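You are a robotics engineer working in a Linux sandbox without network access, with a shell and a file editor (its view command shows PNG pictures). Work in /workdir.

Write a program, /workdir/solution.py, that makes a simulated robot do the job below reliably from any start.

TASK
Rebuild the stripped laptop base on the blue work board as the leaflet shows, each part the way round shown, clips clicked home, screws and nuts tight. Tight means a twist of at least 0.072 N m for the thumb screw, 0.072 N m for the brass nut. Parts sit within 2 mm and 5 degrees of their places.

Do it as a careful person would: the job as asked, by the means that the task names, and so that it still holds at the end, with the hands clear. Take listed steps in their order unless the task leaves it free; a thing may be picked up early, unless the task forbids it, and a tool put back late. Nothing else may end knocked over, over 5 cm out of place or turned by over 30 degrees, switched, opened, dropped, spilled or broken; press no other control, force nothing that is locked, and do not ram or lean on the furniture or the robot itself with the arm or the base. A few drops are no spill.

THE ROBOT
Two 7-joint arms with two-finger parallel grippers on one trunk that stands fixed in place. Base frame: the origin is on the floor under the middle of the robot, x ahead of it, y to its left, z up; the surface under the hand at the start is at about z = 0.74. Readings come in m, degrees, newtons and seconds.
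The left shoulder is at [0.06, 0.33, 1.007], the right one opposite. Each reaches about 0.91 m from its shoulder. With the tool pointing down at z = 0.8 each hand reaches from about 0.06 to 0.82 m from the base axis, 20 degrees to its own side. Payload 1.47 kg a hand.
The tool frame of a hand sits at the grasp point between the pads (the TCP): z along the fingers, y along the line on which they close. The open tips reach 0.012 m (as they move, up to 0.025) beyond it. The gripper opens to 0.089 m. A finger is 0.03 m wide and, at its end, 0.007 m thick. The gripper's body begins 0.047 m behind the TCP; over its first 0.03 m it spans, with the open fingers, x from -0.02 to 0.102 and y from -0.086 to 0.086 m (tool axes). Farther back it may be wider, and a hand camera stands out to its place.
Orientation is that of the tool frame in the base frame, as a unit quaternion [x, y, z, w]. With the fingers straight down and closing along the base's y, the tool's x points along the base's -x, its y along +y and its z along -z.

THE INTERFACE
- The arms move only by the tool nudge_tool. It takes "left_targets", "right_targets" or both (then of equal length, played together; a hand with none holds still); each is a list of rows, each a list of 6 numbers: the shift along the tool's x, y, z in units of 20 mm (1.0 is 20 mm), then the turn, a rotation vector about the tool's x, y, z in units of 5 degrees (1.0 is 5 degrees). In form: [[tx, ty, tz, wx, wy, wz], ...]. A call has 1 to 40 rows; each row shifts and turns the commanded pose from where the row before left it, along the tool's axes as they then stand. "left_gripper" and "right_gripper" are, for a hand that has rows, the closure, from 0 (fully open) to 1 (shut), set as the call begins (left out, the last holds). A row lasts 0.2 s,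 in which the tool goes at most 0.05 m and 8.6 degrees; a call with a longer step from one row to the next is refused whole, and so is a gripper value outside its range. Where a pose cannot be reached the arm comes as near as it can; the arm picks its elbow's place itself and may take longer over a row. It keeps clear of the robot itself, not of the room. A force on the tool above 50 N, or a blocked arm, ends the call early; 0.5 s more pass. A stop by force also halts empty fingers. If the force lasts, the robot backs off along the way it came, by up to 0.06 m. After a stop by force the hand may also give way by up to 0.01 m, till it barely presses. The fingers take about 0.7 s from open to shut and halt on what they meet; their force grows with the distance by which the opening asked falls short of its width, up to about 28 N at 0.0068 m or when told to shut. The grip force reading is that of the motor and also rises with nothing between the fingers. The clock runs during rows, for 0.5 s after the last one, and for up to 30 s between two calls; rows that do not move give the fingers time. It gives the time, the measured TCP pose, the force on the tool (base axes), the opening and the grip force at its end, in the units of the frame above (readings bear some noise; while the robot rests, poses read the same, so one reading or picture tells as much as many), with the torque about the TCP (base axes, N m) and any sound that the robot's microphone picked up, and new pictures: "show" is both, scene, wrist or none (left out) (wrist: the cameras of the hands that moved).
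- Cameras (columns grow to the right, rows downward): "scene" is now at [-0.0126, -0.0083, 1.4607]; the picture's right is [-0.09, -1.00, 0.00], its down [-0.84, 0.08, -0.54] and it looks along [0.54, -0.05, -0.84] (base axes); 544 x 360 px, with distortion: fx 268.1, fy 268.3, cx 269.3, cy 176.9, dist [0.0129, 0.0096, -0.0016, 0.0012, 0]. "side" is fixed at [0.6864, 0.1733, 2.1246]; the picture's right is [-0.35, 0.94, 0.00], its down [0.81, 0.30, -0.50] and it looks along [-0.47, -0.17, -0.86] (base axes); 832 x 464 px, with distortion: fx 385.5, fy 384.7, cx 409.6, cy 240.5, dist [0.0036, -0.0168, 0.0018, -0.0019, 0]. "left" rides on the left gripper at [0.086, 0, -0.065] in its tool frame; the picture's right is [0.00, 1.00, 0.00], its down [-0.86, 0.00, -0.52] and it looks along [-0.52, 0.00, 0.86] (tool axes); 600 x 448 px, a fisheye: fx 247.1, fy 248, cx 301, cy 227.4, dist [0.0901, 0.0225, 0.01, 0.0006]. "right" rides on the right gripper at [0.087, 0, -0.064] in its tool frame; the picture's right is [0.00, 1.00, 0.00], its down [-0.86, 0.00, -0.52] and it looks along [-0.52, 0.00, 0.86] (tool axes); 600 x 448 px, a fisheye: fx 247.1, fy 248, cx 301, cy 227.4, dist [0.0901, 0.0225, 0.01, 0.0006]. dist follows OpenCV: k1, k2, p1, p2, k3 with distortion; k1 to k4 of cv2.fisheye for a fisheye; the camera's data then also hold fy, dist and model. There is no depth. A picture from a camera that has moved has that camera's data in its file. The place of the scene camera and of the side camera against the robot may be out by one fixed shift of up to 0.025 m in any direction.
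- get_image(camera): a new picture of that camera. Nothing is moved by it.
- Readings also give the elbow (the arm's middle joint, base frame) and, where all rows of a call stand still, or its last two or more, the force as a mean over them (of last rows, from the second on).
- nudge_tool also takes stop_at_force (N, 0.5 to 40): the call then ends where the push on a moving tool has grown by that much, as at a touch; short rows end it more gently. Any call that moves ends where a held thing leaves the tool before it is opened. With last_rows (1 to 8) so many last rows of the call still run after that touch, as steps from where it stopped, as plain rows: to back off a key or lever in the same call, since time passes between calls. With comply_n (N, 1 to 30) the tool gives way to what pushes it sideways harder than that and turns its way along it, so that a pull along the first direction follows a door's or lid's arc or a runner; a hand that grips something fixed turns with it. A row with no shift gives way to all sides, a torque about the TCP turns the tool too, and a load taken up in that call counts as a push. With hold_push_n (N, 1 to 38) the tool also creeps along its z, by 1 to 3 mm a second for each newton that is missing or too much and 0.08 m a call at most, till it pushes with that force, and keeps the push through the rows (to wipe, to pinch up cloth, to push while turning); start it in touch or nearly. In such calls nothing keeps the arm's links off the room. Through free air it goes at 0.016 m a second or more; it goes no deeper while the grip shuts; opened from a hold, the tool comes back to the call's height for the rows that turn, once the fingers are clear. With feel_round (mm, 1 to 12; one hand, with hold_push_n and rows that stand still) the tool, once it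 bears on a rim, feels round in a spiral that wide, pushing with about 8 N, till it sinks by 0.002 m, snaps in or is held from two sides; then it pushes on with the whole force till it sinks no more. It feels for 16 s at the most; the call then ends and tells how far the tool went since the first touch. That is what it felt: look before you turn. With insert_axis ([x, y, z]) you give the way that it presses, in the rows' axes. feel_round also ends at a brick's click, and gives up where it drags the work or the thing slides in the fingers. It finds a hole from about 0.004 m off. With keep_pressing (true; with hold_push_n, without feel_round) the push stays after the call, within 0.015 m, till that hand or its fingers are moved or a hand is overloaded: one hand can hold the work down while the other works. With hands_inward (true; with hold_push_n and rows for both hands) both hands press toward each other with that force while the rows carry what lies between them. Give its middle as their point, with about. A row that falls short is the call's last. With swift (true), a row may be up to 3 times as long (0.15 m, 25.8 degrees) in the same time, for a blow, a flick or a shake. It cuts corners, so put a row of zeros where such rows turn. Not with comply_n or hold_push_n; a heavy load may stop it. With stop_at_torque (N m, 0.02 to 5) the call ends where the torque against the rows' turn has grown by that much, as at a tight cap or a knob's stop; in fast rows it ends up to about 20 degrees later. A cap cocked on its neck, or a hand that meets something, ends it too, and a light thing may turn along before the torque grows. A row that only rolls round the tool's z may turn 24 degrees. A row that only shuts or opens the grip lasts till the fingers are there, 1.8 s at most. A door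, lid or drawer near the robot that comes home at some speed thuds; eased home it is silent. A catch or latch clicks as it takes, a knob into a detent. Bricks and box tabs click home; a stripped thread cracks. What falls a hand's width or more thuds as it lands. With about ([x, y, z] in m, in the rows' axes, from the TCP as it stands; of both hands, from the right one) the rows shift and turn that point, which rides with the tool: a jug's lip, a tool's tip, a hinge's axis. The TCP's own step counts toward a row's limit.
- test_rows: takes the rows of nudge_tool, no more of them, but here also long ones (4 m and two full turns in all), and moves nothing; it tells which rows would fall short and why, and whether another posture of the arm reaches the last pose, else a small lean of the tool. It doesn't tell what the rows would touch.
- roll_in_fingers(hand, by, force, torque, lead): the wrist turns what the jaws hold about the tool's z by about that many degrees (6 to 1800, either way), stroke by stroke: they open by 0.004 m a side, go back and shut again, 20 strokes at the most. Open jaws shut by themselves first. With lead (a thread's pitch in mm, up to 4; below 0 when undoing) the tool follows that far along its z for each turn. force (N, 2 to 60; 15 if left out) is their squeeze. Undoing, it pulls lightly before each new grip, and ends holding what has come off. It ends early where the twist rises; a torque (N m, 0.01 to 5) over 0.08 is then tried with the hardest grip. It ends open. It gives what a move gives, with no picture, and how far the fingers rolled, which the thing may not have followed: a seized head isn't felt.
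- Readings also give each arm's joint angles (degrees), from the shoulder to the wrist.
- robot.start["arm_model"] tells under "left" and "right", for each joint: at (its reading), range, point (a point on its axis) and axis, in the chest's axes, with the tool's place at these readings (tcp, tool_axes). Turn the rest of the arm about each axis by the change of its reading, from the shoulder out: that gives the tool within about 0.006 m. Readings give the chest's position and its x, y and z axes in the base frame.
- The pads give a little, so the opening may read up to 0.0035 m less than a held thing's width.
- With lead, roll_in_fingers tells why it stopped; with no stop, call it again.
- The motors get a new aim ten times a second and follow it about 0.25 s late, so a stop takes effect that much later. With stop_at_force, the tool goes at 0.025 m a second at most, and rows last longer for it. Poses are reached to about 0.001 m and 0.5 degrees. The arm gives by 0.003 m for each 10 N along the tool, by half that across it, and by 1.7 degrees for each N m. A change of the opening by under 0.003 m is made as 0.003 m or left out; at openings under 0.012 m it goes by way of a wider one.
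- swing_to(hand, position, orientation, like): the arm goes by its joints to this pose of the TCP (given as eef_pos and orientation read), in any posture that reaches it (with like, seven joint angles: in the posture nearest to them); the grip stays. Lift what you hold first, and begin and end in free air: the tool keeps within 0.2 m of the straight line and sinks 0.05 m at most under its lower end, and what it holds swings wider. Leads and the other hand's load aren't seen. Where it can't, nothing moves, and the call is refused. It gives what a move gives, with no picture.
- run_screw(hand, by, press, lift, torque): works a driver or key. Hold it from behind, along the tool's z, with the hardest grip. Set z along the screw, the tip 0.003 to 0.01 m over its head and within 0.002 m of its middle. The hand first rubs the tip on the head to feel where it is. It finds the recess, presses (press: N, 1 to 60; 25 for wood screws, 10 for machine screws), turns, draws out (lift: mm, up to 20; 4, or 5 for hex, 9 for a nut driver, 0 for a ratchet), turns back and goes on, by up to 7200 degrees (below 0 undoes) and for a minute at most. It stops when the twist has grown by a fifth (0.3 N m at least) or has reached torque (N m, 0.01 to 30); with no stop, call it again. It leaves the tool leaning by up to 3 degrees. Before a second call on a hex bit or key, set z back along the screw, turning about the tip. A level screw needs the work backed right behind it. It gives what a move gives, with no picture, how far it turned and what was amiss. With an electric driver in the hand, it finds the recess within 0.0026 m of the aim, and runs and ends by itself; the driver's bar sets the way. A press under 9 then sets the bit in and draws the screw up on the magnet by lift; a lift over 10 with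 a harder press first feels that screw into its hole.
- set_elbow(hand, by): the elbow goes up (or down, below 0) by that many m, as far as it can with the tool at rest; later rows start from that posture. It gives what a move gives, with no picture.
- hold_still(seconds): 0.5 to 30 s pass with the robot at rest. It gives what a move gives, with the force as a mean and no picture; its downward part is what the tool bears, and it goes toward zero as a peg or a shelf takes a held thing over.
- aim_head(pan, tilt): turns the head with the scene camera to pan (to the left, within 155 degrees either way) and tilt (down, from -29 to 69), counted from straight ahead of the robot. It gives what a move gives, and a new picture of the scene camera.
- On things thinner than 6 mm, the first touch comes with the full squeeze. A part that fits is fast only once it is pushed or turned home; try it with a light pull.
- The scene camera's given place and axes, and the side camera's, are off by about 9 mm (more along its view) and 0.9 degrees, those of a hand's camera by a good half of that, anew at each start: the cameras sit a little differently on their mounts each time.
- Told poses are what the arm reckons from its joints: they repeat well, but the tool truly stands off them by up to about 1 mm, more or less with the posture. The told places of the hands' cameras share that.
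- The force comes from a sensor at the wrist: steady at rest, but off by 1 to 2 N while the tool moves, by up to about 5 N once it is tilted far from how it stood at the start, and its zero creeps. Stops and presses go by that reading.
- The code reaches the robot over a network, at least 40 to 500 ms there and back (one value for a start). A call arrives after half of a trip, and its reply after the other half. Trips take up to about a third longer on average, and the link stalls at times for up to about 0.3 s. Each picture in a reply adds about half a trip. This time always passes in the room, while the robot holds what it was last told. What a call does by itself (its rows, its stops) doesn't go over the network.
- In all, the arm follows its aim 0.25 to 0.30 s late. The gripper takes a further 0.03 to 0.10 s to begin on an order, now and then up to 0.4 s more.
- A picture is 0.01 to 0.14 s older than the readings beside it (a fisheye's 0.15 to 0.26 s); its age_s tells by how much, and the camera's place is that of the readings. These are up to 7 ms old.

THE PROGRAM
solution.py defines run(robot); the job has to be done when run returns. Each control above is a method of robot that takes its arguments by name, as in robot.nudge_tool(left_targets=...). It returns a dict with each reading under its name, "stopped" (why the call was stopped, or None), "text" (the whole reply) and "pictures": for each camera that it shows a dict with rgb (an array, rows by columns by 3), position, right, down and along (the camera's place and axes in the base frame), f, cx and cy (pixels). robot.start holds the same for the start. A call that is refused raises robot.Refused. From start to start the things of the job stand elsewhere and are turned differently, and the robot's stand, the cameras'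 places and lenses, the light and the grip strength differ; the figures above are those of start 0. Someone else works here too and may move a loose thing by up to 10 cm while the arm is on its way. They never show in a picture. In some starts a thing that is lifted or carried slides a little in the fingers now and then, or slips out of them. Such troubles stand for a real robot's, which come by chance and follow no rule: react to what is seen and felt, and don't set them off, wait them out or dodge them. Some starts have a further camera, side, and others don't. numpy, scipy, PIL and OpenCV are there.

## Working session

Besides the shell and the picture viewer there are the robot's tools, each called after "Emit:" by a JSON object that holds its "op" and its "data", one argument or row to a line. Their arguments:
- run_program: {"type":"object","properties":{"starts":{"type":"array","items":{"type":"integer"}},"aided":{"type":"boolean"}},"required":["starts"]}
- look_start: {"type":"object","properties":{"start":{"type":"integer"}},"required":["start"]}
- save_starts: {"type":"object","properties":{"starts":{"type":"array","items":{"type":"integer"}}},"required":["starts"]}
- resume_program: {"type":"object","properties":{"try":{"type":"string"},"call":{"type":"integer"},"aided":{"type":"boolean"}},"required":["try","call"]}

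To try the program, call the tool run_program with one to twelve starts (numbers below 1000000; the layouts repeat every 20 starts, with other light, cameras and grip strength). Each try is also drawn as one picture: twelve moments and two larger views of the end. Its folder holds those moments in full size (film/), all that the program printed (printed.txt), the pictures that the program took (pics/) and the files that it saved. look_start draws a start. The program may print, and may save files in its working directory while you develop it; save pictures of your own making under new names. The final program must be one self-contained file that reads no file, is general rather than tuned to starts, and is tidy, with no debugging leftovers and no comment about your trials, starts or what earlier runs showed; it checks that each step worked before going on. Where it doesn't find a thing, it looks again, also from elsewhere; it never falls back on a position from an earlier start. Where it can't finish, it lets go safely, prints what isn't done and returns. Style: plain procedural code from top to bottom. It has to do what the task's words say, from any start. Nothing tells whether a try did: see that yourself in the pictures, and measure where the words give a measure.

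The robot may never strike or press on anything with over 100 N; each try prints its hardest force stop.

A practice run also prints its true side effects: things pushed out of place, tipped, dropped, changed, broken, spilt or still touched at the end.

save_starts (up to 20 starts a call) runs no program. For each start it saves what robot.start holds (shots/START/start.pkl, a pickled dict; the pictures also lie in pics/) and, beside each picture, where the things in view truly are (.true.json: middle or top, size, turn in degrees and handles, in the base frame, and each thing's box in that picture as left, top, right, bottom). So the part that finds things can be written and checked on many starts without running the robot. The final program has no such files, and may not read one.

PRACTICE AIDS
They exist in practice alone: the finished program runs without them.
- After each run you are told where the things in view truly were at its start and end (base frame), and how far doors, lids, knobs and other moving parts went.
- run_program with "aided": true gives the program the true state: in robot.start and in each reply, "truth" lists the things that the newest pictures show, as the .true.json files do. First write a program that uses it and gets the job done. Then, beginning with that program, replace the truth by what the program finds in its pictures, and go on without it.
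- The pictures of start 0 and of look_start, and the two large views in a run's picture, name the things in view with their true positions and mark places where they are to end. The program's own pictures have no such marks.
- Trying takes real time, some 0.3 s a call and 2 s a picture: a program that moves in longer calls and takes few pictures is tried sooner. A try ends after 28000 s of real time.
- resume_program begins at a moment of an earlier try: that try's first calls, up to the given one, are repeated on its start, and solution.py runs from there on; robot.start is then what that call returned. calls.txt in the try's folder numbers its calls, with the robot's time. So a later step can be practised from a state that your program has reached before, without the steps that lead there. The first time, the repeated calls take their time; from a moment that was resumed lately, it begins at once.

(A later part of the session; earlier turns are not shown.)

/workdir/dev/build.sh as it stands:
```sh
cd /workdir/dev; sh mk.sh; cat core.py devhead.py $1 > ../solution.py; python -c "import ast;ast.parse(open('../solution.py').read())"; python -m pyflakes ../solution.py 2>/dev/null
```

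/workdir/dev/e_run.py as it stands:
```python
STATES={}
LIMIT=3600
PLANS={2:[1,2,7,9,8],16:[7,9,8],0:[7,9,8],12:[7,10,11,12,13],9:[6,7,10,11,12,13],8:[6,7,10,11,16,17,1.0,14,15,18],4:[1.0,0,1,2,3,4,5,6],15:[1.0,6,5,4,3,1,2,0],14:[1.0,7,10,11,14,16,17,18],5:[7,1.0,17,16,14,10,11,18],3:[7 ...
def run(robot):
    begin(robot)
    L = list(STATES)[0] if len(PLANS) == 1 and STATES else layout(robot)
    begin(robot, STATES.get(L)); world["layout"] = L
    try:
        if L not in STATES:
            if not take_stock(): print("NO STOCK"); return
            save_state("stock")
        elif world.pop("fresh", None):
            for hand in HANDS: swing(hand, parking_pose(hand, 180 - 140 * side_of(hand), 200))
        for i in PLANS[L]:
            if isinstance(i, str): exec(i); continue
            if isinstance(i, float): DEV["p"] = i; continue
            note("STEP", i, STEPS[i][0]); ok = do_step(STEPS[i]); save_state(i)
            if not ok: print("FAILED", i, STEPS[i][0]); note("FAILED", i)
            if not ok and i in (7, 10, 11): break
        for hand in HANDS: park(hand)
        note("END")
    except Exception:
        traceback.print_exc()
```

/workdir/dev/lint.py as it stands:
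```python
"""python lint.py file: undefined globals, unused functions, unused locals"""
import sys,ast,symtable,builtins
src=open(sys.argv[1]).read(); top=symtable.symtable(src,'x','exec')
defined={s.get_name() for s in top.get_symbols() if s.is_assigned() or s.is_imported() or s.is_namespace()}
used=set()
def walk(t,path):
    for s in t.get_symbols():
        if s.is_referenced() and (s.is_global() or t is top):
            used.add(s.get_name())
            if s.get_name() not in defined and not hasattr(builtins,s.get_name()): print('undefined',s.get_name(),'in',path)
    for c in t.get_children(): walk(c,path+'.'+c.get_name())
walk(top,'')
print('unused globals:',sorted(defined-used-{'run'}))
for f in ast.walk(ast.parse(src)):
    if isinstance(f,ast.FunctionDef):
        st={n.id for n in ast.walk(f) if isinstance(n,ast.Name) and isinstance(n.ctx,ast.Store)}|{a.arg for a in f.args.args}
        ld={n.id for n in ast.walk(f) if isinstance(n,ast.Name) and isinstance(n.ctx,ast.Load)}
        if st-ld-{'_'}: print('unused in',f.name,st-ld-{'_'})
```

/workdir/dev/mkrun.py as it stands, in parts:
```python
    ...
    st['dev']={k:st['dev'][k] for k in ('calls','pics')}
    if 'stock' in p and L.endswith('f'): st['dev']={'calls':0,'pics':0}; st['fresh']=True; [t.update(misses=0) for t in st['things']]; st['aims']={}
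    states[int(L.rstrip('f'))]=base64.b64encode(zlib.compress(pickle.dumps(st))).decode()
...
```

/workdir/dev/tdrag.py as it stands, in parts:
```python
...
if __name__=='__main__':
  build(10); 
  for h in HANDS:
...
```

```bash
cd /workdir/dev; sed -i 's/build(10); /build(9); /' tdrag.py; python tdrag.py "[]" 0; cat p5_look.py | sed -n 85,362p
```

```text
left 9 235 319 bearing of long side [22, 106]
right 9 169 256 bearing of long side [22, 109]
def clearance(name, pose, margin=0):
    """How far a thing at this pose is over the ground, with its outline widened by a margin."""
    corners = corners_of(SHAPES[name], pose)
    outward = unit((corners - middle_of(name, pose)) * [1, 1, 0])
    return (corners[:, 2] - heights_under(corners + margin * outward, built())).min()


def unrest(name, pose):
    """How far a thing at this pose would float over the ground, or be sunk into it."""
    return max(-clearance(name, pose, -2), clearance(name, pose, 2), 0)


def board_before(name, pose):
    """The board as a blocker, if a thing reaches down behind its edge."""
    low = name in SMALL and corners_of(SHAPES[name], pose)[:, 2].min() < level_of_board() - 4
    return [(SHAPES["board"], shift(0, 0, -0.5) @ world["board"]["pose"])] if low else []


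def covered(solids, pose, view, step=1, blockers=()):
    """The rows and columns of the pixels that a shape covers, with its colours and distances there."""
    height, width = view["tones"].shape[:2]
    pixels = project(view, corners_of(solids, pose))
    margin = 2 + 0.1 * np.ptp(pixels, axis=0).max()
    low = np.maximum(pixels.min(0) - margin, 0).astype(int) // step * step
    high = np.maximum(np.minimum(pixels.max(0) + margin, [width, height]).astype(int), low)
    rows, columns = (grid.ravel() for grid in np.mgrid[low[1]:high[1]:step, low[0]:high[0]:step])
    camera = inverse(pose) @ view["pose"]
    colours, distances = cast(solids, camera[:3, 3], carry(camera, world["rays"][view["camera"]][rows, columns]))
    hit = np.isfinite(distances)
    for others, place in blockers:
        camera = inverse(place) @ view["pose"]
        hit &= distances < cast(others, camera[:3, 3], carry(camera, world["rays"][view["camera"]][rows, columns]))[1]
    return rows[hit], columns[hit], colours[hit], distances[hit]


def usual_of(view):
    """For each pixel, how well it is explained without a further thing; 0 where the view shows nothing of use."""
    if "usual" not in view:
        view["usual"] = ground_density(view["tones"])
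        rays = world["rays"][view["camera"]][::4, ::4]
        seen = in_sight(view, carry(view["pose"], 400 * rays.reshape(-1, 3))).reshape(rays.shape[:2])
        view["usual"] *= cv2.resize(seen.astype(np.uint8), view["usual"].shape[::-1], interpolation=cv2.INTER_NEAREST)
    return view["usual"]


def explain(things, view, sure):
    """Marks known things in a view, so that they are not taken for others. The surer, the less may lie on them."""
    usual = usual_of(view)
    nearest, shown = np.full(usual.shape, np.inf), np.full(usual.shape, -1)
    for thing in things:
        rows, columns, colours, distances = covered(solids_of(thing), thing["pose"], view, 2)
        front = distances < nearest[rows, columns]
        nearest[rows[front], columns[front]], shown[rows[front], columns[front]] = distances[front], colours[front]
    usual[(cv2.dilate(np.uint8(shown >= 0), np.ones((2, 2))) > 0) & (usual > 0)] = sure
    for colour in np.unique(shown[shown >= 0]):
        mask = (cv2.dilate(np.uint8(shown == colour), np.ones((5, 5))) > 0) & (usual > 0)
        usual[mask] = np.maximum(usual[mask], colour_density(view["tones"][mask], colour) + sure)


def evidence(view, rows, columns, colours):
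    """How much better these pixels suit the given colours than what is expected there anyway."""
    usual = usual_of(view)[rows, columns]
    return np.clip(np.log((colour_density(view["tones"][rows, columns], colours) + 0.3) / (usual + 1e-3)), -3, 3) * (usual > 0)


def pixels_at(view, points):
    height, width = view["tones"].shape[:2]
    pixels = np.rint(project(view, points)).astype(int)
    return np.clip(pixels[..., 1], 0, height - 1), np.clip(pixels[..., 0], 0, width - 1)


def stencil(name, lie):
    """A lying thing seen from above: points with their colours and weights. Those round its rim weigh against it."""
    solids = SHAPES[name]
    corners = corners_of(solids, lie)
    lie = shift(*-middle_of(name, lie)[:2], -corners[:, 2].min()) @ lie
    low, high = corners_of(solids, lie).min(0), corners_of(solids, lie).max(0)
    step = math.sqrt(np.prod(high[:2] - low[:2]) / {"heat sink": 500, "base": 400}.get(name, 40 + 1.2 * max(high - low)))
    x, y = np.meshgrid(*[np.arange(-2.5 * step, h - l + 3 * step, step) + l for l, h in zip(low[:2], high[:2])])
    floor, eye = np.c_[x.ravel(), y.ravel(), 0 * x.ravel()], np.array([0, 0, 5000.0])
    colours, shares = cast(solids, carry(inverse(lie), eye), carry(inverse(lie), floor))
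    inside = np.isfinite(shares)
    away = cv2.distanceTransform((~inside).reshape(x.shape).astype(np.uint8), cv2.DIST_L2, 3).ravel()
    rim = (away > 1.5) & (away < 2.5) if step < 3 else (away > 0) & (away < 1.5)
    floor[:, 2] = np.where(inside, 5000 * (1 - shares), high[2] / 2)
    counts = np.bincount(colours[inside])
    weights = counts[colours[inside]] ** -0.4
    return {"lie": lie, "points": np.r_[floor[inside], floor[rim]], "size": np.sort(high[:2] - low[:2]),
            "colours": np.r_[colours[inside], np.full(rim.sum(), counts.argmax())],
            "weights": np.r_[weights / weights.sum(), np.full(rim.sum(), -1.4 / rim.sum())]}


def rate_places(pattern, places, view, level):
    """How well a stencil suits a view at each place, given as x, y and yaw."""
    cos, sin = np.cos(np.radians(places[:, 2:])), np.sin(np.radians(places[:, 2:]))
    x, y, z = pattern["points"].T
    points = np.stack([places[:, :1] + cos * x - sin * y, places[:, 1:2] + sin * x + cos * y, level + z + 0 * cos], -1)
    marks = evidence(view, *pixels_at(view, points), pattern["colours"])
    return np.where(pattern["weights"] < 0, np.maximum(marks, 0), marks) @ pattern["weights"]


def view_costs(views, points):
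    """For each view and point, a figure that is low where the point is seen from near and from above."""
    costs = []
    for view in views:
        lines = view["pose"][:3, 3] - points
        seen = usual_of(view)[pixels_at(view, points)] > 0
        for dx, dy in ((15, 15), (15, -15), (-15, 15), (-15, -15)):
            seen = seen * (1 - 0.2 * (usual_of(view)[pixels_at(view, points + [dx, dy, 0])] == 0))
        costs.append(np.sum(lines ** 2, 1) / np.maximum(lines[:, 2], 1) / (seen + 1e-6))
    return np.array(costs)


def best_apart(name, rated_places, size, count, variety):
    """The best-rated places, each a rating, a place and a view: up to variety of them, turned differently, at any one spot."""
    chosen = []
    for item in sorted(rated_places, key=lambda item: -item[0]):
        near = [place for _, place, _ in chosen if math.dist(place[:2], item[1][:2]) < 5 + 0.55 * size]
        if len(chosen) < count and len(near) < variety and all(abs(wrap(place[2] - item[1][2], PERIODS.get(name, 360))) > 55 for place in near):
            chosen.append(item)
    return chosen


def candidates(name, views, centre, extent, level, count, variety=2):
    """The likeliest rough poses of a thing that lies at about this level, within an extent of the centre.

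    For each way of lying it gives up to count poses, and up to variety of them at any one spot."""
    poses = []
    for lie in LIES.get(name, [np.eye(4)]) + FALLEN_LIES.get(name, []) * world["upset"]:
        pattern = stencil(name, lie)
        step = min(max(2.5, pattern["size"][0] / 6), 6 if name == "heat sink" else 30)
        steps = np.array([step, step, min(30, math.degrees(2.2 * step / pattern["size"][1]))])
        x, y = np.meshgrid(*[np.arange(-e, e + step / 2, step) + c for c, e in zip(centre, extent)])
        points = np.c_[x.ravel(), y.ravel(), np.full(x.size, level + 5)]
        costs = view_costs(views, points)
        found, refined = [], []
        for number, view in enumerate(views):
            mine = points[(costs.argmin(0) == number) & (costs.min(0) < 1e4)]
            spots = mine[:, None] + np.array([(u, v, 0) for u in (-1, 0, 1) for v in (-1, 0, 1)]) * step * 1.2
            marks = np.max([evidence(view, *pixels_at(view, spots), c) for c in set(pattern["colours"])], 0)
            mine = mine[np.mean(marks > -0.3, 1) > 0.4]
            places = np.array([(*point[:2], yaw) for point in mine for yaw in np.arange(0, 360, steps[2])]).reshape(-1, 3)
            if len(places):
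                ratings = np.concatenate([rate_places(pattern, places[i:i + 2000], view, level) for i in range(0, len(places), 2000)])
                found += [(ratings[i], places[i], view) for i in np.argsort(-ratings)[:1000] if ratings[i] > -0.6]
        for rating, place, view in best_apart(name, found, pattern["size"][1], 3 * count + 3, variety + 1):
            for share in 0.5 ** np.arange(1, math.log2(step) + 1):
                trials = place + share * steps * (np.indices((5, 5, 3)).reshape(3, -1).T - [2, 2, 1])
                ratings = rate_places(pattern, trials, view, level)
                rating, place = ratings.max(), trials[ratings.argmax()]
            refined.append((rating, place, view))
        for _, place, _ in best_apart(name, refined, pattern["size"][1], count, variety):
            poses.append(shift(*place[:2], level) @ turn("z", place[2]) @ pattern["lie"])
    return poses


def best_views(name, pose, views, count):
    costs = view_costs(views, middle_of(name, pose)[None])[:, 0]
    return [views[i] for i in np.argsort(costs)[:count] if costs[i] < 2.2 * costs.min()]


def suitability(name, pose, views):
    """How well the colours of the views suit a thing at this pose, less how far its main colour spills over its rim."""
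    step = 3 if name in ("base", "mainboard", "battery") else 1
    marks, kinds, spills = [], [], []
    for view in views:
        rows, columns, colours, _ = covered(SHAPES[name], pose, view, step, board_before(name, pose))
        seen = usual_of(view)[rows, columns] > 0
        if seen.sum() > 15:
            mask = np.ones(view["usual"].shape, np.uint8)
            mask[rows, columns] = 0
            away = cv2.distanceTransform(mask, cv2.DIST_L2, 3)
            marks.append(evidence(view, rows[seen], columns[seen], colours[seen]))
            kinds.append(colours[seen])
            spills.append(evidence(view, *np.nonzero((away > 1.5 + step) & (away < 4 + step)), np.bincount(colours).argmax()))
    if not marks:
        return -3.0
    kinds = np.concatenate(kinds)
    return float(np.average(np.concatenate(marks), weights=np.bincount(kinds)[kinds] ** -0.4) - np.maximum(np.concatenate(spills), 0).mean())


def brightness_round(pose, view, radii, angles, heights):
    """A view's brightness at points round a thing's axis; the angles count from the side toward the camera."""
    eye = carry(inverse(pose), view["pose"][:3, 3])
    angles = math.atan2(eye[1], eye[0]) + np.radians(angles)
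    points = np.stack(np.broadcast_arrays(radii * np.cos(angles), radii * np.sin(angles), heights), -1)
    return sample(view["tones"], project(view, carry(pose, points)))[..., 0]


def ribbing(pose, view):
    """How clearly a view shows the ribs on the side of a screw's head, from 0 to 1."""
    grey = brightness_round(pose, view, 6.15, np.linspace(-48, 48, 25), np.linspace(3.2, 8.4, 8)[:, None])
    bends = grey[:, 2:-2] - (grey[:, :-4] + grey[:, 4:]) / 2
    return float(np.clip(np.median(np.abs(bends.mean(0))) / (0.03 + np.median(bends.std(0))) - 0.25, 0, 1))


def shows_collar(pose, views):
    """Whether the slanting views show a dark arc on top of a standing nut: its collar, which belongs underneath."""
    slanting = [view for view in views if unit(carry(inverse(pose), view["pose"][:3, 3]))[2] < 0.88]
    profiles = [brightness_round(pose, view, np.arange(2.5, 6, 0.5)[:, None], np.arange(-50, 51, 5), 10).mean(1) for view in slanting]
    return bool(profiles) and np.mean([(grey[0] + grey[-1]) / 2 - grey[2:5].min() for grey in profiles]) > 0.11


def rated(name, pose, views, spreads, reaches):
    """Fits a thing to the views and rates the result."""
    pose, agreement = fit(SHAPES[name], pose, views, spreads, reaches, blockers=board_before(name, pose))
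    rating = suitability(name, pose, views) + 4 * agreement
    if name in SMALL:
        rating -= 0.2 * np.clip(unrest(name, pose) - 1, 0, 6)
    if name == "screw":
        rating += 2.5 * max(ribbing(pose, view) for view in views) - 1
    return {"name": name, "pose": pose, "rating": rating, "agreement": agreement, "fallen": False}


def sighting_of(name, pose, views):
    """Finds how high a thing lies on the first view's line of sight, and fits it from there."""
    eye = views[0]["pose"][:3, 3] - middle_of(name, pose)
    reach = max(3.5, 2.5 * views[0]["f"] / np.linalg.norm(eye))
    spreads = [3, 3, 3, 6, 6, 6] if len(views) > 1 else [3, 3, 1, 3, 3, 6]
    if name in SMALL:
        drop = level_of_board() - corners_of(SHAPES[name], pose)[:, 2].min()
        lifts = [shift(*eye * rise / eye[2]) @ pose for rise in {round(rise) for rise in (drop, drop - 8, -clearance(name, pose, -2), 0)}]
        pose = max(lifts, key=lambda lifted: suitability(name, lifted, views) - 0.2 * min(unrest(name, lifted), 7))
        spreads[2] /= 3
    elif len(views) > 1:
        lifts = [shift(*eye * rise / eye[2]) @ pose for rise in (0, -8, -4, 4, 8, 14)]
        pose = max(lifts, key=lambda lifted: suitability(name, lifted, views[1:]))
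    return rated(name, pose, views, spreads, (reach, reach, 2.5, 1.5))


def find(name, views, centre, extent, level, count=4, variety=2):
    """Sightings of a thing, the best first."""
    poses = candidates(name, views, centre, extent, level, count, variety)
    return sorted((sighting_of(name, pose, best_views(name, pose, views, 3)) for pose in poses), key=rating_of, reverse=True)


def rating_of(sighting):
    return sighting["rating"]


def agreement_with(name, pose, view):
    return fit(SHAPES[name], pose, [view], [0.3] * 6, (1.5,), blockers=board_before(name, pose))[1]


def laid_flat(name, pose):
    """The pose, turned about the thing's middle till the thing lies level."""
    up = pose[2, :3] * ([1, 1, 0] if name in ROUND and abs(pose[2, 2]) < 0.7 else np.abs(pose[2, :3]) == np.abs(pose[2, :3]).max())
    axis, middle = np.cross(pose[:3, :3] @ unit(up), [0, 0, 1]), middle_of(name, pose)
    return shift(*middle) @ spin(unit(axis) * math.degrees(math.asin(np.linalg.norm(axis)))) @ shift(*-middle) @ pose


def examine(thing, views):
    """The best sighting of a thing at about its last known place, with all the poses that look alike tried out.

    The first view is from above; it alone tells which way a screw points."""
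    name, known = thing["name"], thing["pose"]
    judges = views[:1] if name == "screw" else views
    extent, count = ((45, 45), 3) if thing.get("fallen") else ((14, 14), 2)
    poses = [known] + candidates(name, views[:1], middle_of(name, known)[:2], extent, corners_of(SHAPES[name], known)[:, 2].min(), count)
    best = max((sighting_of(name, pose, judges) for pose in poses), key=rating_of)
    centre = shift(*SHAPES[name][0]["middle"])
    start = shift(*middle_of(name, best["pose"])) if name in ROUND else best["pose"] @ centre
    others = [sighting_of(name, start @ change @ inverse(centre), judges) for change in LOOKALIKES.get(name, [turn("z", 180)])]
    best = max([best] + others, key=rating_of)
    if len(judges) < len(views):
        best = sighting_of(name, best["pose"], views)
    level = rated(name, laid_flat(name, best["pose"]), views, [2, 2, 2 if len(views) > 1 else 0.5, 0.1, 0.1, 4], (3, 2, 1.5))
    note("examined", name, len(views), best["rating"], best["agreement"], best["pose"], "level", level["rating"], level["pose"], sorted([round(o["rating"], 1) for o in others])[-3:])
    if level["rating"] > best["rating"] - (1.5 if name == "cell" and unrest(name, level["pose"]) < 1 else 0.3):
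        best = level
    if name == "nut" and abs(best["pose"][2, 2]) > 0.7:
        standing = best["pose"] @ UPENDED if best["pose"][2, 2] < 0 else best["pose"]
        best["pose"] = standing @ UPENDED if thing.get("upended") or shows_collar(standing, views) else standing
    if name in ROUND:
        best["pose"] = frame(best["pose"][:3, 3], best["pose"][:3, 2], known[:3, 0] + 0.01 * known[:3, 1])
    return best
```

```bash
cd /workdir/dev; sed -i 's/t.update(misses=0)/t.update(misses=0,fumbles=0)/' mkrun.py; ls ../runs/014_start1*/state_stock.pkl | wc -l
S=""; for L in 0 2 3 4 5 8 9 12 13 14 15 16; do S="$S ${L}f=014_start$((120+L))/state_stock.pkl"; done
python mkrun.py '{0:[0,7,9,"DEV[\"edge\"]=7",8], 2:[0,7,9,10,11,14,15,16,17], 3:[7,10,11,"DEV[\"edge\"]=7",12,"DEV[\"edge\"]=0",9],
4:[7,"fake_flip(10)",10,"fake_flip(14)",14,"fake_flip(17)",17,15,16], 5:["show_underside(16)","fake_flip(4)",4,"fake_flip(5)",5,"fake_flip(1)",1,2,3],
8:[1.0,0,1,2,3,4,5,6,0.0,7], 9:[0,1,3,7,1.0,10,14,15,16,17,18], 12:[0,2,3,7,"DEV[\"loose\"]=1",1.0,8,10,11,12,13],
13:[3,1,7,2.0,16,17,14,10], 14:[3,7,"DEV[\"loose\"]=1",1.0,9,8,10,16,17], 15:[0,3,2.0,4,5,6,1,2], 16:[7,"fake_flip(17)",17,"fake_flip(14)",14,"fake_flip(10)",10,1.0,15,16]}' 3000 $S; sh build.sh e_run.py; python lint.py ../solution.py; ls -la ../solution.py
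```

```text
12
unused globals: ['TRUE_NAMES', 'fake_flip', 'show_underside']
-rw-r--r-- 1 agent agent 228170 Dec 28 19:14 ../solution.py
```

Emit:
{"op": "run_program", "data": {
  "starts": [120,122,123,124,125,128,129,132,133,134,135,136],
  "aided": true
}}

```text
start 120: the program ran to its end; ended at 570 s after 223 calls; force stops 0; side effects: none; picture: runs/015_start120/film.png
truly, at the start (base frame, m): laptop speaker middle [0.382, 0.252, 0.754], turned -95.0 degrees; laptop speaker middle [0.452, 0.357, 0.754], turned -94.0 degrees; red port card middle [0.425, 0.125, 0.76], turned -90.0 degrees; orange switch card middle [0.418, 0.265, 0.76], turned -90.0 degrees; laptop mainboard middle [0.558, -0.37, 0.77], turned -90.0 degrees; socket processor middle [0.335, -0.152, 0.757], turned -90.0 degrees; laptop heat sink middle [0.41, -0.315, 0.761], turned -90.0 degrees; laptop fan middle [0.351, -0.508, 0.753], turned 88.0 degrees; power jack middle [0.312, 0.243, 0.754], turned -163.0 degrees; small drive middle [0.51, 0.135, 0.752], turned -90.0 degrees; thumb screw middle [0.487, 0.357, 0.754], turned 87.0 degrees; thumb screw middle [0.281, 0.273, 0.746], turned -34.0 degrees; brass nut middle [0.485, -0.466, 0.753], turned -30.0 degrees; brass nut middle [0.314, -0.292, 0.753], turned -47.0 degrees; laptop memory middle [0.335, 0.038, 0.758], turned -90.0 degrees; laptop memory middle [0.335, -0.064, 0.758], turned -90.0 degrees
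truly, at the end (base frame, m): laptop speaker middle [0.382, 0.252, 0.754], turned -94.0 degrees; laptop speaker middle [0.452, 0.357, 0.754], turned -94.0 degrees; red port card middle [0.425, 0.125, 0.76], turned -90.0 degrees; orange switch card middle [0.418, 0.265, 0.76], turned -90.0 degrees; laptop mainboard middle [0.472, -0.138, 0.766], turned -90.0 degrees; socket processor middle [0.335, -0.152, 0.757], turned -90.0 degrees; laptop heat sink middle [0.41, -0.315, 0.761], turned -90.0 degrees; laptop fan middle [0.553, -0.184, 0.756], turned -90.0 degrees; power jack middle [0.312, 0.243, 0.754], turned -163.0 degrees; small drive middle [0.51, 0.135, 0.752], turned -90.0 degrees; thumb screw middle [0.488, 0.359, 0.754], turned 38.0 degrees; thumb screw middle [0.518, -0.146, 0.762], turned 164.0 degrees; brass nut middle [0.485, -0.466, 0.753], turned -30.0 degrees; brass nut middle [0.314, -0.292, 0.753], turned -47.0 degrees; laptop memory middle [0.335, 0.038, 0.758], turned -90.0 degrees; laptop memory middle [0.335, -0.064, 0.758], turned -90.0 degrees
Traceback (most recent call last):
  File "solution.py", line 2291, in run
    note("STEP", i, STEPS[i][0]); ok = do_step(STEPS[i]); save_state(i)
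                                       ~~~~~~~^^^^^^^^^^
  File "solution.py", line 2215, in do_step
    return _do_step(step)
  File "solution.py", line 2138, in do_step
    plan = approach(thing, seat_of(step))
  File "solution.py", line 1669, in approach
    views.append(look_at(hand, thing))
                 ~~~~~~~^^^^^^^^^^^^^
  File "solution.py", line 1632, in look_at
    return account_for([look(hand)], thing)[0]
                        ~~~~^^^^^^
  File "solution.py", line 2173, in look
    view = _look(camera)
  File "solution.py", line 788, in look
    return make_view(camera, ask("get_image", camera=camera)["pictures"][camera])
                             ~~~^^^^^^^^^^^^^^^^^^^^^^^^^^^^
  File "solution.py", line 2164, in ask
    if time.time() - DEV["t0"] > LIMIT: note("TIME LIMIT"); raise TimeoutError("dev time limit")
                                                            ^^^^^^^^^^^^^^^^^^^^^^^^^^^^^^^^^^^^
TimeoutError: dev time limit

start 122: the program ran to its end; ended at 577 s after 270 calls; force stops 0; side effects: lt wlan is still touched; picture: runs/015_start122/film.png
truly, at the start (base frame, m): laptop speaker middle [0.632, 0.429, 0.748], turned -1.0 degrees; laptop speaker middle [0.412, 0.364, 0.754], turned 158.0 degrees; red port card middle [0.525, 0.175, 0.76], turned -90.0 degrees; orange switch card middle [0.518, 0.315, 0.76], turned -90.0 degrees; laptop mainboard middle [0.658, -0.32, 0.77], turned -90.0 degrees; socket processor middle [0.435, -0.102, 0.757], turned -90.0 degrees; laptop heat sink middle [0.51, -0.265, 0.761], turned -90.0 degrees; laptop fan middle [0.42, -0.397, 0.753], turned -52.0 degrees; power jack middle [0.423, 0.209, 0.754], turned -61.0 degrees; small drive middle [0.61, 0.185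, 0.752], turned -90.0 degrees; thumb screw middle [0.575, 0.375, 0.754], turned -13.0 degrees; thumb screw middle [0.532, 0.358, 0.754], turned 153.0 degrees; brass nut middle [0.468, -0.459, 0.753], turned 0.0 degrees; brass nut middle [0.413, -0.204, 0.753], turned -87.0 degrees; laptop memory middle [0.435, 0.088, 0.758], turned -90.0 degrees; laptop memory middle [0.435, -0.014, 0.758], turned -90.0 degrees
truly, at the end (base frame, m): laptop speaker middle [0.632, 0.429, 0.748], turned -1.0 degrees; laptop speaker middle [0.412, 0.364, 0.754], turned 158.0 degrees; red port card middle [0.525, 0.175, 0.76], turned -90.0 degrees; orange switch card middle [0.518, 0.315, 0.76], turned -90.0 degrees; laptop mainboard middle [0.572, -0.088, 0.766], turned -90.0 degrees; socket processor middle [0.582, -0.123, 0.764], turned -90.0 degrees; laptop heat sink middle [0.624, -0.133, 0.763], turned -90.0 degrees; laptop fan middle [0.652, -0.134, 0.756], turned -90.0 degrees; power jack middle [0.423, 0.209, 0.754], turned -61.0 degrees; small drive middle [0.61, 0.185, 0.752], turned -90.0 degrees; thumb screw middle [0.618, -0.096, 0.762], turned -170.0 degrees; brass nut middle [0.468, -0.459, 0.753], turned 0.0 degrees; laptop memory middle [0.544, -0.05, 0.764], turned -90.0 degrees; laptop memory middle [0.596, -0.051, 0.764], turned -90.0 degrees; radio card middle [0.538, -0.115, 0.775], turned -90.0 degrees; clock cell middle [0.54, -0.147, 0.763], turned -169.0 degrees
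Traceback (most recent call last):
  File "solution.py", line 2291, in run
    note("STEP", i, STEPS[i][0]); ok = do_step(STEPS[i]); save_state(i)
                                       ~~~~~~~^^^^^^^^^^
  File "solution.py", line 2215, in do_step
    return _do_step(step)
  File "solution.py", line 2144, in do_step
    hand = plan["hand"] if in_seat(thing, step) else move_part(thing, step, plan)
                                                     ~~~~~~~~~^^^^^^^^^^^^^^^^^^^
  File "solution.py", line 2125, in move_part
    elif plan and put(thing, step, plan):
                  ~~~^^^^^^^^^^^^^^^^^^^
  File "solution.py", line 1920, in put
    views.append(look(hand))
                 ~~~~^^^^^^
  File "solution.py", line 2173, in look
    view = _look(camera)
  File "solution.py", line 788, in look
    return make_view(camera, ask("get_image", camera=camera)["pictures"][camera])
                             ~~~^^^^^^^^^^^^^^^^^^^^^^^^^^^^
  File "solution.py", line 2164, in ask
    if time.time() - DEV["t0"] > LIMIT: note("TIME LIMIT"); raise TimeoutError("dev time limit")
                                                            ^^^^^^^^^^^^^^^^^^^^^^^^^^^^^^^^^^^^
TimeoutError: dev time limit

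start 123: the program ran to its end; ended at 676 s after 339 calls; force stops 0; side effects: lt nut is still touched; picture: runs/015_start123/film.png
truly, at the start (base frame, m): laptop speaker middle [0.629, 0.496, 0.754], turned 82.0 degrees; laptop speaker middle [0.564, 0.511, 0.754], turned -122.0 degrees; red port card middle [0.525, 0.325, 0.76], turned -90.0 degrees; orange switch card middle [0.518, 0.465, 0.76], turned -90.0 degrees; laptop mainboard middle [0.658, -0.17, 0.77], turned -90.0 degrees; socket processor middle [0.435, 0.048, 0.757], turned -90.0 degrees; laptop heat sink middle [0.44, -0.098, 0.753], turned -83.0 degrees; laptop fan middle [0.452, -0.328, 0.752], turned -173.0 degrees; power jack middle [0.455, 0.354, 0.754], turned -26.0 degrees; small drive middle [0.61, 0.335, 0.752], turned -90.0 degrees; thumb screw middle [0.46, 0.542, 0.754], turned -95.0 degrees; thumb screw middle [0.437, 0.472, 0.754], turned -30.0 degrees; brass nut middle [0.392, -0.202, 0.753], turned -45.0 degrees; brass nut middle [0.54, -0.317, 0.753], turned 150.0 degrees; laptop memory middle [0.435, 0.238, 0.758], turned -90.0 degrees; laptop memory middle [0.435, 0.136, 0.758], turned -90.0 degrees
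truly, at the end (base frame, m): laptop speaker middle [0.629, 0.496, 0.754], turned 82.0 degrees; laptop speaker middle [0.564, 0.511, 0.754], turned -122.0 degrees; red port card middle [0.525, 0.325, 0.76], turned -90.0 degrees; orange switch card middle [0.518, 0.465, 0.76], turned -90.0 degrees; laptop mainboard middle [0.573, 0.062, 0.766], turned -90.0 degrees; socket processor middle [0.583, 0.028, 0.764], turned -90.0 degrees; laptop heat sink middle [0.624, 0.019, 0.764], turned -90.0 degrees; laptop fan middle [0.453, -0.329, 0.751], turned -174.0 degrees; power jack middle [0.455, 0.354, 0.754], turned -26.0 degrees; small drive middle [0.61, 0.335, 0.752], turned -90.0 degrees; brass nut middle [0.583, 0.056, 0.774], turned -146.0 degrees; brass nut middle [0.54, -0.317, 0.753], turned 150.0 degrees; laptop memory middle [0.435, 0.238, 0.758], turned -90.0 degrees; laptop memory middle [0.435, 0.136, 0.758], turned -90.0 degrees; radio card middle [0.435, -0.018, 0.757], turned -90.0 degrees; clock cell middle [0.442, 0.32, 0.758], turned -90.0 degrees
Traceback (most recent call last):
  File "solution.py", line 2291, in run
    note("STEP", i, STEPS[i][0]); ok = do_step(STEPS[i]); save_state(i)
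                                       ~~~~~~~^^^^^^^^^^
  File "solution.py", line 2215, in do_step
    return _do_step(step)
  File "solution.py", line 2145, in do_step
    if hand and secure(thing, step, hand):
                ~~~~~~^^^^^^^^^^^^^^^^^^^
  File "solution.py", line 2083, in secure
    return tighten(step, hand) or tighten(step, hand)
           ~~~~~~~^^^^^^^^^^^^
  File "solution.py", line 2261, in tighten
    return _tighten(step, hand)
  File "solution.py", line 2064, in tighten
    tight = tighten_by_edges(step, hand)
  File "solution.py", line 2031, in tighten_by_edges
    measure_twist(hand, point, offset)
    ~~~~~~~~~~~~~^^^^^^^^^^^^^^^^^^^^^
  File "solution.py", line 2249, in measure_twist
    play({hand: [aim_of(hand)] + [aim_of(hand) @ shift(-offset, 0, 0) @ turn("z", angle * k / 2) @ shift(offset, 0, 0) for k in (1, 2)]})
    ~~~~^^^^^^^^^^^^^^^^^^^^^^^^^^^^^^^^^^^^^^^^^^^^^^^^^^^^^^^^^^^^^^^^^^^^^^^^^^^^^^^^^^^^^^^^^^^^^^^^^^^^^^^^^^^^^^^^^^^^^^^^^^^^^^^^^
  File "solution.py", line 642, in play
    reply = ask("nudge_tool", **options)
  File "solution.py", line 2164, in ask
    if time.time() - DEV["t0"] > LIMIT: note("TIME LIMIT"); raise TimeoutError("dev time limit")
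                                                            ^^^^^^^^^^^^^^^^^^^^^^^^^^^^^^^^^^^^
TimeoutError: dev time limit

start 124: the program ran to its end; ended at 766 s after 382 calls; force stops 0; side effects: none; picture: runs/015_start124/film.png
truly, at the start (base frame, m): laptop speaker middle [0.254, 0.327, 0.754], turned 42.0 degrees; laptop speaker middle [0.266, 0.414, 0.754], turned -129.0 degrees; red port card middle [0.375, 0.275, 0.76], turned -90.0 degrees; orange switch card middle [0.368, 0.415, 0.76], turned -90.0 degrees; laptop mainboard middle [0.508, -0.22, 0.77], turned -90.0 degrees; socket processor middle [0.285, -0.002, 0.757], turned -90.0 degrees; laptop heat sink middle [0.334, -0.176, 0.761], turned -82.0 degrees; laptop fan middle [0.306, -0.351, 0.753], turned 27.0 degrees; power jack middle [0.223, 0.189, 0.748], turned -170.0 degrees; small drive middle [0.46, 0.285, 0.752], turned -90.0 degrees; thumb screw middle [0.408, 0.479, 0.754], turned -18.0 degrees; thumb screw middle [0.338, 0.359, 0.754], turned -57.0 degrees; brass nut middle [0.434, -0.359, 0.753], turned 80.0 degrees; brass nut middle [0.25, -0.07, 0.753], turned 111.0 degrees; laptop memory middle [0.285, 0.188, 0.758], turned -90.0 degrees; laptop memory middle [0.285, 0.086, 0.758], turned -90.0 degrees
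truly, at the end (base frame, m): laptop speaker middle [0.254, 0.327, 0.754], turned 42.0 degrees; laptop speaker middle [0.266, 0.414, 0.754], turned -129.0 degrees; red port card middle [0.375, 0.275, 0.76], turned -90.0 degrees; orange switch card middle [0.368, 0.415, 0.76], turned -90.0 degrees; laptop mainboard middle [0.422, 0.012, 0.766], turned -90.0 degrees; socket processor middle [0.508, -0.039, 0.752], turned -28.0 degrees; laptop heat sink middle [0.334, -0.176, 0.761], turned -82.0 degrees; laptop fan middle [0.306, -0.351, 0.753], turned 27.0 degrees; power jack middle [0.223, 0.189, 0.748], turned -170.0 degrees; small drive middle [0.46, 0.285, 0.752], turned -90.0 degrees; thumb screw middle [0.409, 0.48, 0.754], turned 42.0 degrees; thumb screw middle [0.34, 0.359, 0.754], turned -18.0 degrees; brass nut middle [0.434, -0.359, 0.753], turned 80.0 degrees; brass nut middle [0.25, -0.07, 0.753], turned 111.0 degrees; laptop memory middle [0.285, 0.188, 0.758], turned -90.0 degrees; laptop memory middle [0.275, 0.095, 0.757], turned -112.0 degrees
FAILED 10 processor

start 125: the program ran to its end; ended at 5 s after 2 calls; force stops 0; side effects: none; picture: runs/015_start125/film.png
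truly, at the start (base frame, m): laptop speaker middle [0.501, 0.512, 0.754], turned 149.0 degrees; laptop speaker middle [0.575, 0.468, 0.754], turned 75.0 degrees; red port card middle [0.475, 0.275, 0.76], turned -90.0 degrees; orange switch card middle [0.468, 0.415, 0.76], turned -90.0 degrees; laptop mainboard middle [0.608, -0.22, 0.77], turned -90.0 degrees; socket processor middle [0.385, -0.002, 0.757], turned -90.0 degrees; laptop heat sink middle [0.381, -0.164, 0.753], turned -176.0 degrees; laptop fan middle [0.486, -0.177, 0.753], turned 138.0 degrees; power jack middle [0.324, 0.327, 0.747], turned 67.0 degrees; small drive middle [0.56, 0.285, 0.752], turned -90.0 degrees; thumb screw middle [0.395, 0.434, 0.754], turned 36.0 degrees; thumb screw middle [0.556, 0.405, 0.754], turned -40.0 degrees; brass nut middle [0.39, -0.321, 0.753], turned 7.0 degrees; brass nut middle [0.501, -0.365, 0.753], turned -102.0 degrees; laptop memory middle [0.385, 0.188, 0.758], turned -90.0 degrees; laptop memory middle [0.385, 0.086, 0.758], turned -90.0 degrees
truly, at the end (base frame, m): laptop speaker middle [0.501, 0.512, 0.754], turned 149.0 degrees; laptop speaker middle [0.575, 0.468, 0.754], turned 75.0 degrees; red port card middle [0.475, 0.275, 0.76], turned -90.0 degrees; orange switch card middle [0.468, 0.415, 0.76], turned -90.0 degrees; laptop mainboard middle [0.608, -0.22, 0.77], turned -90.0 degrees; socket processor middle [0.385, -0.002, 0.757], turned -90.0 degrees; laptop heat sink middle [0.381, -0.164, 0.753], turned -176.0 degrees; laptop fan middle [0.486, -0.177, 0.753], turned 138.0 degrees; power jack middle [0.324, 0.327, 0.747], turned 67.0 degrees; small drive middle [0.56, 0.285, 0.752], turned -90.0 degrees; thumb screw middle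 [0.395, 0.434, 0.754], turned 36.0 degrees; thumb screw middle [0.556, 0.405, 0.754], turned -40.0 degrees; brass nut middle [0.39, -0.321, 0.753], turned 7.0 degrees; brass nut middle [0.501, -0.365, 0.753], turned -102.0 degrees; laptop memory middle [0.385, 0.188, 0.758], turned -90.0 degrees; laptop memory middle [0.385, 0.086, 0.758], turned -90.0 degrees
Traceback (most recent call last):
  File "solution.py", line 2289, in run
    if isinstance(i, str): exec(i); continue
                           ~~~~^^^
  File "<string>", line 1, in <module>
  File "solution.py", line 2239, in show_underside
    step = STEPS[i]; thing = next_part(step, iter(())); plan = approach(thing, seat_of(step)); note("SHOW", step[0])
                             ~~~~~~~~~^^^^^^^^^^^^^^^^
  File "solution.py", line 2237, in next_part
    return _next_part(step, leads)
  File "solution.py", line 2111, in next_part
    return min(loose(), key=lambda thing: math.dist(thing["pose"][:2, 3], seat_of(step)[:2, 3]) + 1000 * (thing["misses"] // 3), default=None)
  File "solution.py", line 2111, in <lambda>
    return min(loose(), key=lambda thing: math.dist(thing["pose"][:2, 3], seat_of(step)[:2, 3]) + 1000 * (thing["misses"] // 3), default=None)
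                                                                          ~~~~~~~^^^^^^
  File "solution.py", line 1220, in seat_of
    return host_of(step)["pose"] @ shift(*step[2])
           ~~~~~~~^^^^^^
  File "solution.py", line 1216, in host_of
    return next(thing for thing in built() if thing["name"] == step[1])
StopIteration

start 128: the program ran to its end; ended at 745 s after 418 calls; force stops 1, the hardest at 50 N; side effects: none; picture: runs/015_start128/film.png
truly, at the start (base frame, m): laptop speaker middle [0.57, 0.504, 0.754], turned 88.0 degrees; laptop speaker middle [0.33, 0.292, 0.752], turned 55.0 degrees; red port card middle [0.475, 0.275, 0.76], turned -90.0 degrees; orange switch card middle [0.468, 0.415, 0.76], turned -90.0 degrees; laptop mainboard middle [0.608, -0.22, 0.77], turned -90.0 degrees; socket processor middle [0.385, -0.002, 0.757], turned -90.0 degrees; laptop heat sink middle [0.344, -0.377, 0.75], turned 17.0 degrees; laptop fan middle [0.466, -0.258, 0.753], turned 14.0 degrees; power jack middle [0.33, 0.45, 0.746], turned -164.0 degrees; small drive middle [0.56, 0.285, 0.752], turned -90.0 degrees; thumb screw middle [0.425, 0.44, 0.754], turned 15.0 degrees; thumb screw middle [0.426, 0.242, 0.754], turned -86.0 degrees; brass nut middle [0.327, -0.153, 0.745], turned -114.0 degrees; brass nut middle [0.365, -0.121, 0.753], turned -65.0 degrees; laptop memory middle [0.385, 0.188, 0.758], turned -90.0 degrees; laptop memory middle [0.385, 0.086, 0.758], turned -90.0 degrees
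truly, at the end (base frame, m): laptop speaker middle [0.45, 0.17, 0.757], turned 90.0 degrees; laptop speaker middle [0.45, -0.029, 0.757], turned 90.0 degrees; red port card middle [0.516, 0.204, 0.76], turned -90.0 degrees; orange switch card middle [0.564, 0.162, 0.762], turned -100.0 degrees; laptop mainboard middle [0.522, 0.013, 0.766], turned -90.0 degrees; socket processor middle [0.385, -0.002, 0.757], turned -90.0 degrees; laptop heat sink middle [0.344, -0.377, 0.75], turned 17.0 degrees; laptop fan middle [0.603, -0.034, 0.756], turned -90.0 degrees; power jack middle [0.576, 0.209, 0.758], turned -90.0 degrees; small drive middle [0.518, 0.15, 0.757], turned -90.0 degrees; thumb screw middle [0.425, 0.44, 0.754], turned 15.0 degrees; thumb screw middle [0.417, 0.249, 0.754], turned 113.0 degrees; brass nut middle [0.327, -0.153, 0.745], turned -114.0 degrees; brass nut middle [0.365, -0.121, 0.753], turned -65.0 degrees; laptop memory middle [0.385, 0.188, 0.758], turned -90.0 degrees; laptop memory middle [0.385, 0.086, 0.758], turned -90.0 degrees
FAILED 4 switch card

start 129: the program ran to its end; ended at 781 s after 397 calls; force stops 0; side effects: lt cell is still touched; picture: runs/015_start129/film.png
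truly, at the start (base frame, m): laptop speaker middle [0.485, 0.415, 0.753], turned -15.0 degrees; laptop speaker middle [0.393, 0.208, 0.754], turned -172.0 degrees; red port card middle [0.475, 0.175, 0.76], turned -90.0 degrees; orange switch card middle [0.468, 0.315, 0.76], turned -90.0 degrees; laptop mainboard middle [0.608, -0.32, 0.77], turned -90.0 degrees; socket processor middle [0.385, -0.102, 0.757], turned -90.0 degrees; laptop heat sink middle [0.46, -0.265, 0.761], turned -90.0 degrees; laptop fan middle [0.471, -0.375, 0.753], turned -144.0 degrees; power jack middle [0.317, 0.339, 0.747], turned -60.0 degrees; small drive middle [0.56, 0.185, 0.752], turned -90.0 degrees; thumb screw middle [0.386, 0.324, 0.754], turned -84.0 degrees; thumb screw middle [0.371, 0.247, 0.754], turned 100.0 degrees; brass nut middle [0.404, -0.444, 0.753], turned -178.0 degrees; brass nut middle [0.328, -0.426, 0.746], turned -66.0 degrees; laptop memory middle [0.385, 0.088, 0.758], turned -90.0 degrees; laptop memory middle [0.385, -0.014, 0.758], turned -90.0 degrees
truly, at the end (base frame, m): laptop speaker middle [0.485, 0.415, 0.753], turned -15.0 degrees; laptop speaker middle [0.45, 0.07, 0.757], turned -90.0 degrees; red port card middle [0.475, 0.175, 0.76], turned -90.0 degrees; orange switch card middle [0.468, 0.315, 0.76], turned -90.0 degrees; laptop mainboard middle [0.522, -0.088, 0.766], turned -90.0 degrees; socket processor middle [0.532, -0.122, 0.764], turned -90.0 degrees; laptop heat sink middle [0.46, -0.265, 0.761], turned -90.0 degrees; laptop fan middle [0.602, -0.134, 0.756], turned -90.0 degrees; power jack middle [0.317, 0.339, 0.747], turned -60.0 degrees; small drive middle [0.518, 0.05, 0.757], turned -90.0 degrees; thumb screw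 middle [0.387, 0.323, 0.754], turned -57.0 degrees; thumb screw middle [0.372, 0.248, 0.754], turned 59.0 degrees; brass nut middle [0.404, -0.444, 0.753], turned -178.0 degrees; laptop memory middle [0.546, -0.05, 0.764], turned -90.0 degrees; laptop memory middle [0.494, -0.05, 0.764], turned -90.0 degrees; radio card middle [0.385, -0.168, 0.757], turned -90.0 degrees
Traceback (most recent call last):
  File "solution.py", line 2291, in run
    note("STEP", i, STEPS[i][0]); ok = do_step(STEPS[i]); save_state(i)
                                       ~~~~~~~^^^^^^^^^^
  File "solution.py", line 2215, in do_step
    return _do_step(step)
  File "solution.py", line 2144, in do_step
    hand = plan["hand"] if in_seat(thing, step) else move_part(thing, step, plan)
                                                     ~~~~~~~~~^^^^^^^^^^^^^^^^^^^
  File "solution.py", line 2117, in move_part
    drag(thing, plan["hand"])
    ~~~~^^^^^^^^^^^^^^^^^^^^^
  File "solution.py", line 1767, in drag
    if move({hand: [shift(*way) @ start]}, stride=3, hold_push_n=5, stop_at_force=14)["stopped"] == "refused":
       ~~~~^^^^^^^^^^^^^^^^^^^^^^^^^^^^^^^^^^^^^^^^^^^^^^^^^^^^^^^^^^^^^^^^^^^^^^^^^^
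  File "solution.py", line 679, in move
    reply = play({hand: mine[first:first + 41] for hand, mine in poses.items()}, **options)
  File "solution.py", line 642, in play
    reply = ask("nudge_tool", **options)
  File "solution.py", line 2164, in ask
    if time.time() - DEV["t0"] > LIMIT: note("TIME LIMIT"); raise TimeoutError("dev time limit")
                                                            ^^^^^^^^^^^^^^^^^^^^^^^^^^^^^^^^^^^^
TimeoutError: dev time limit

start 132: the program ran to its end; ended at 908 s after 449 calls; force stops 0; side effects: none; picture: runs/015_start132/film.png
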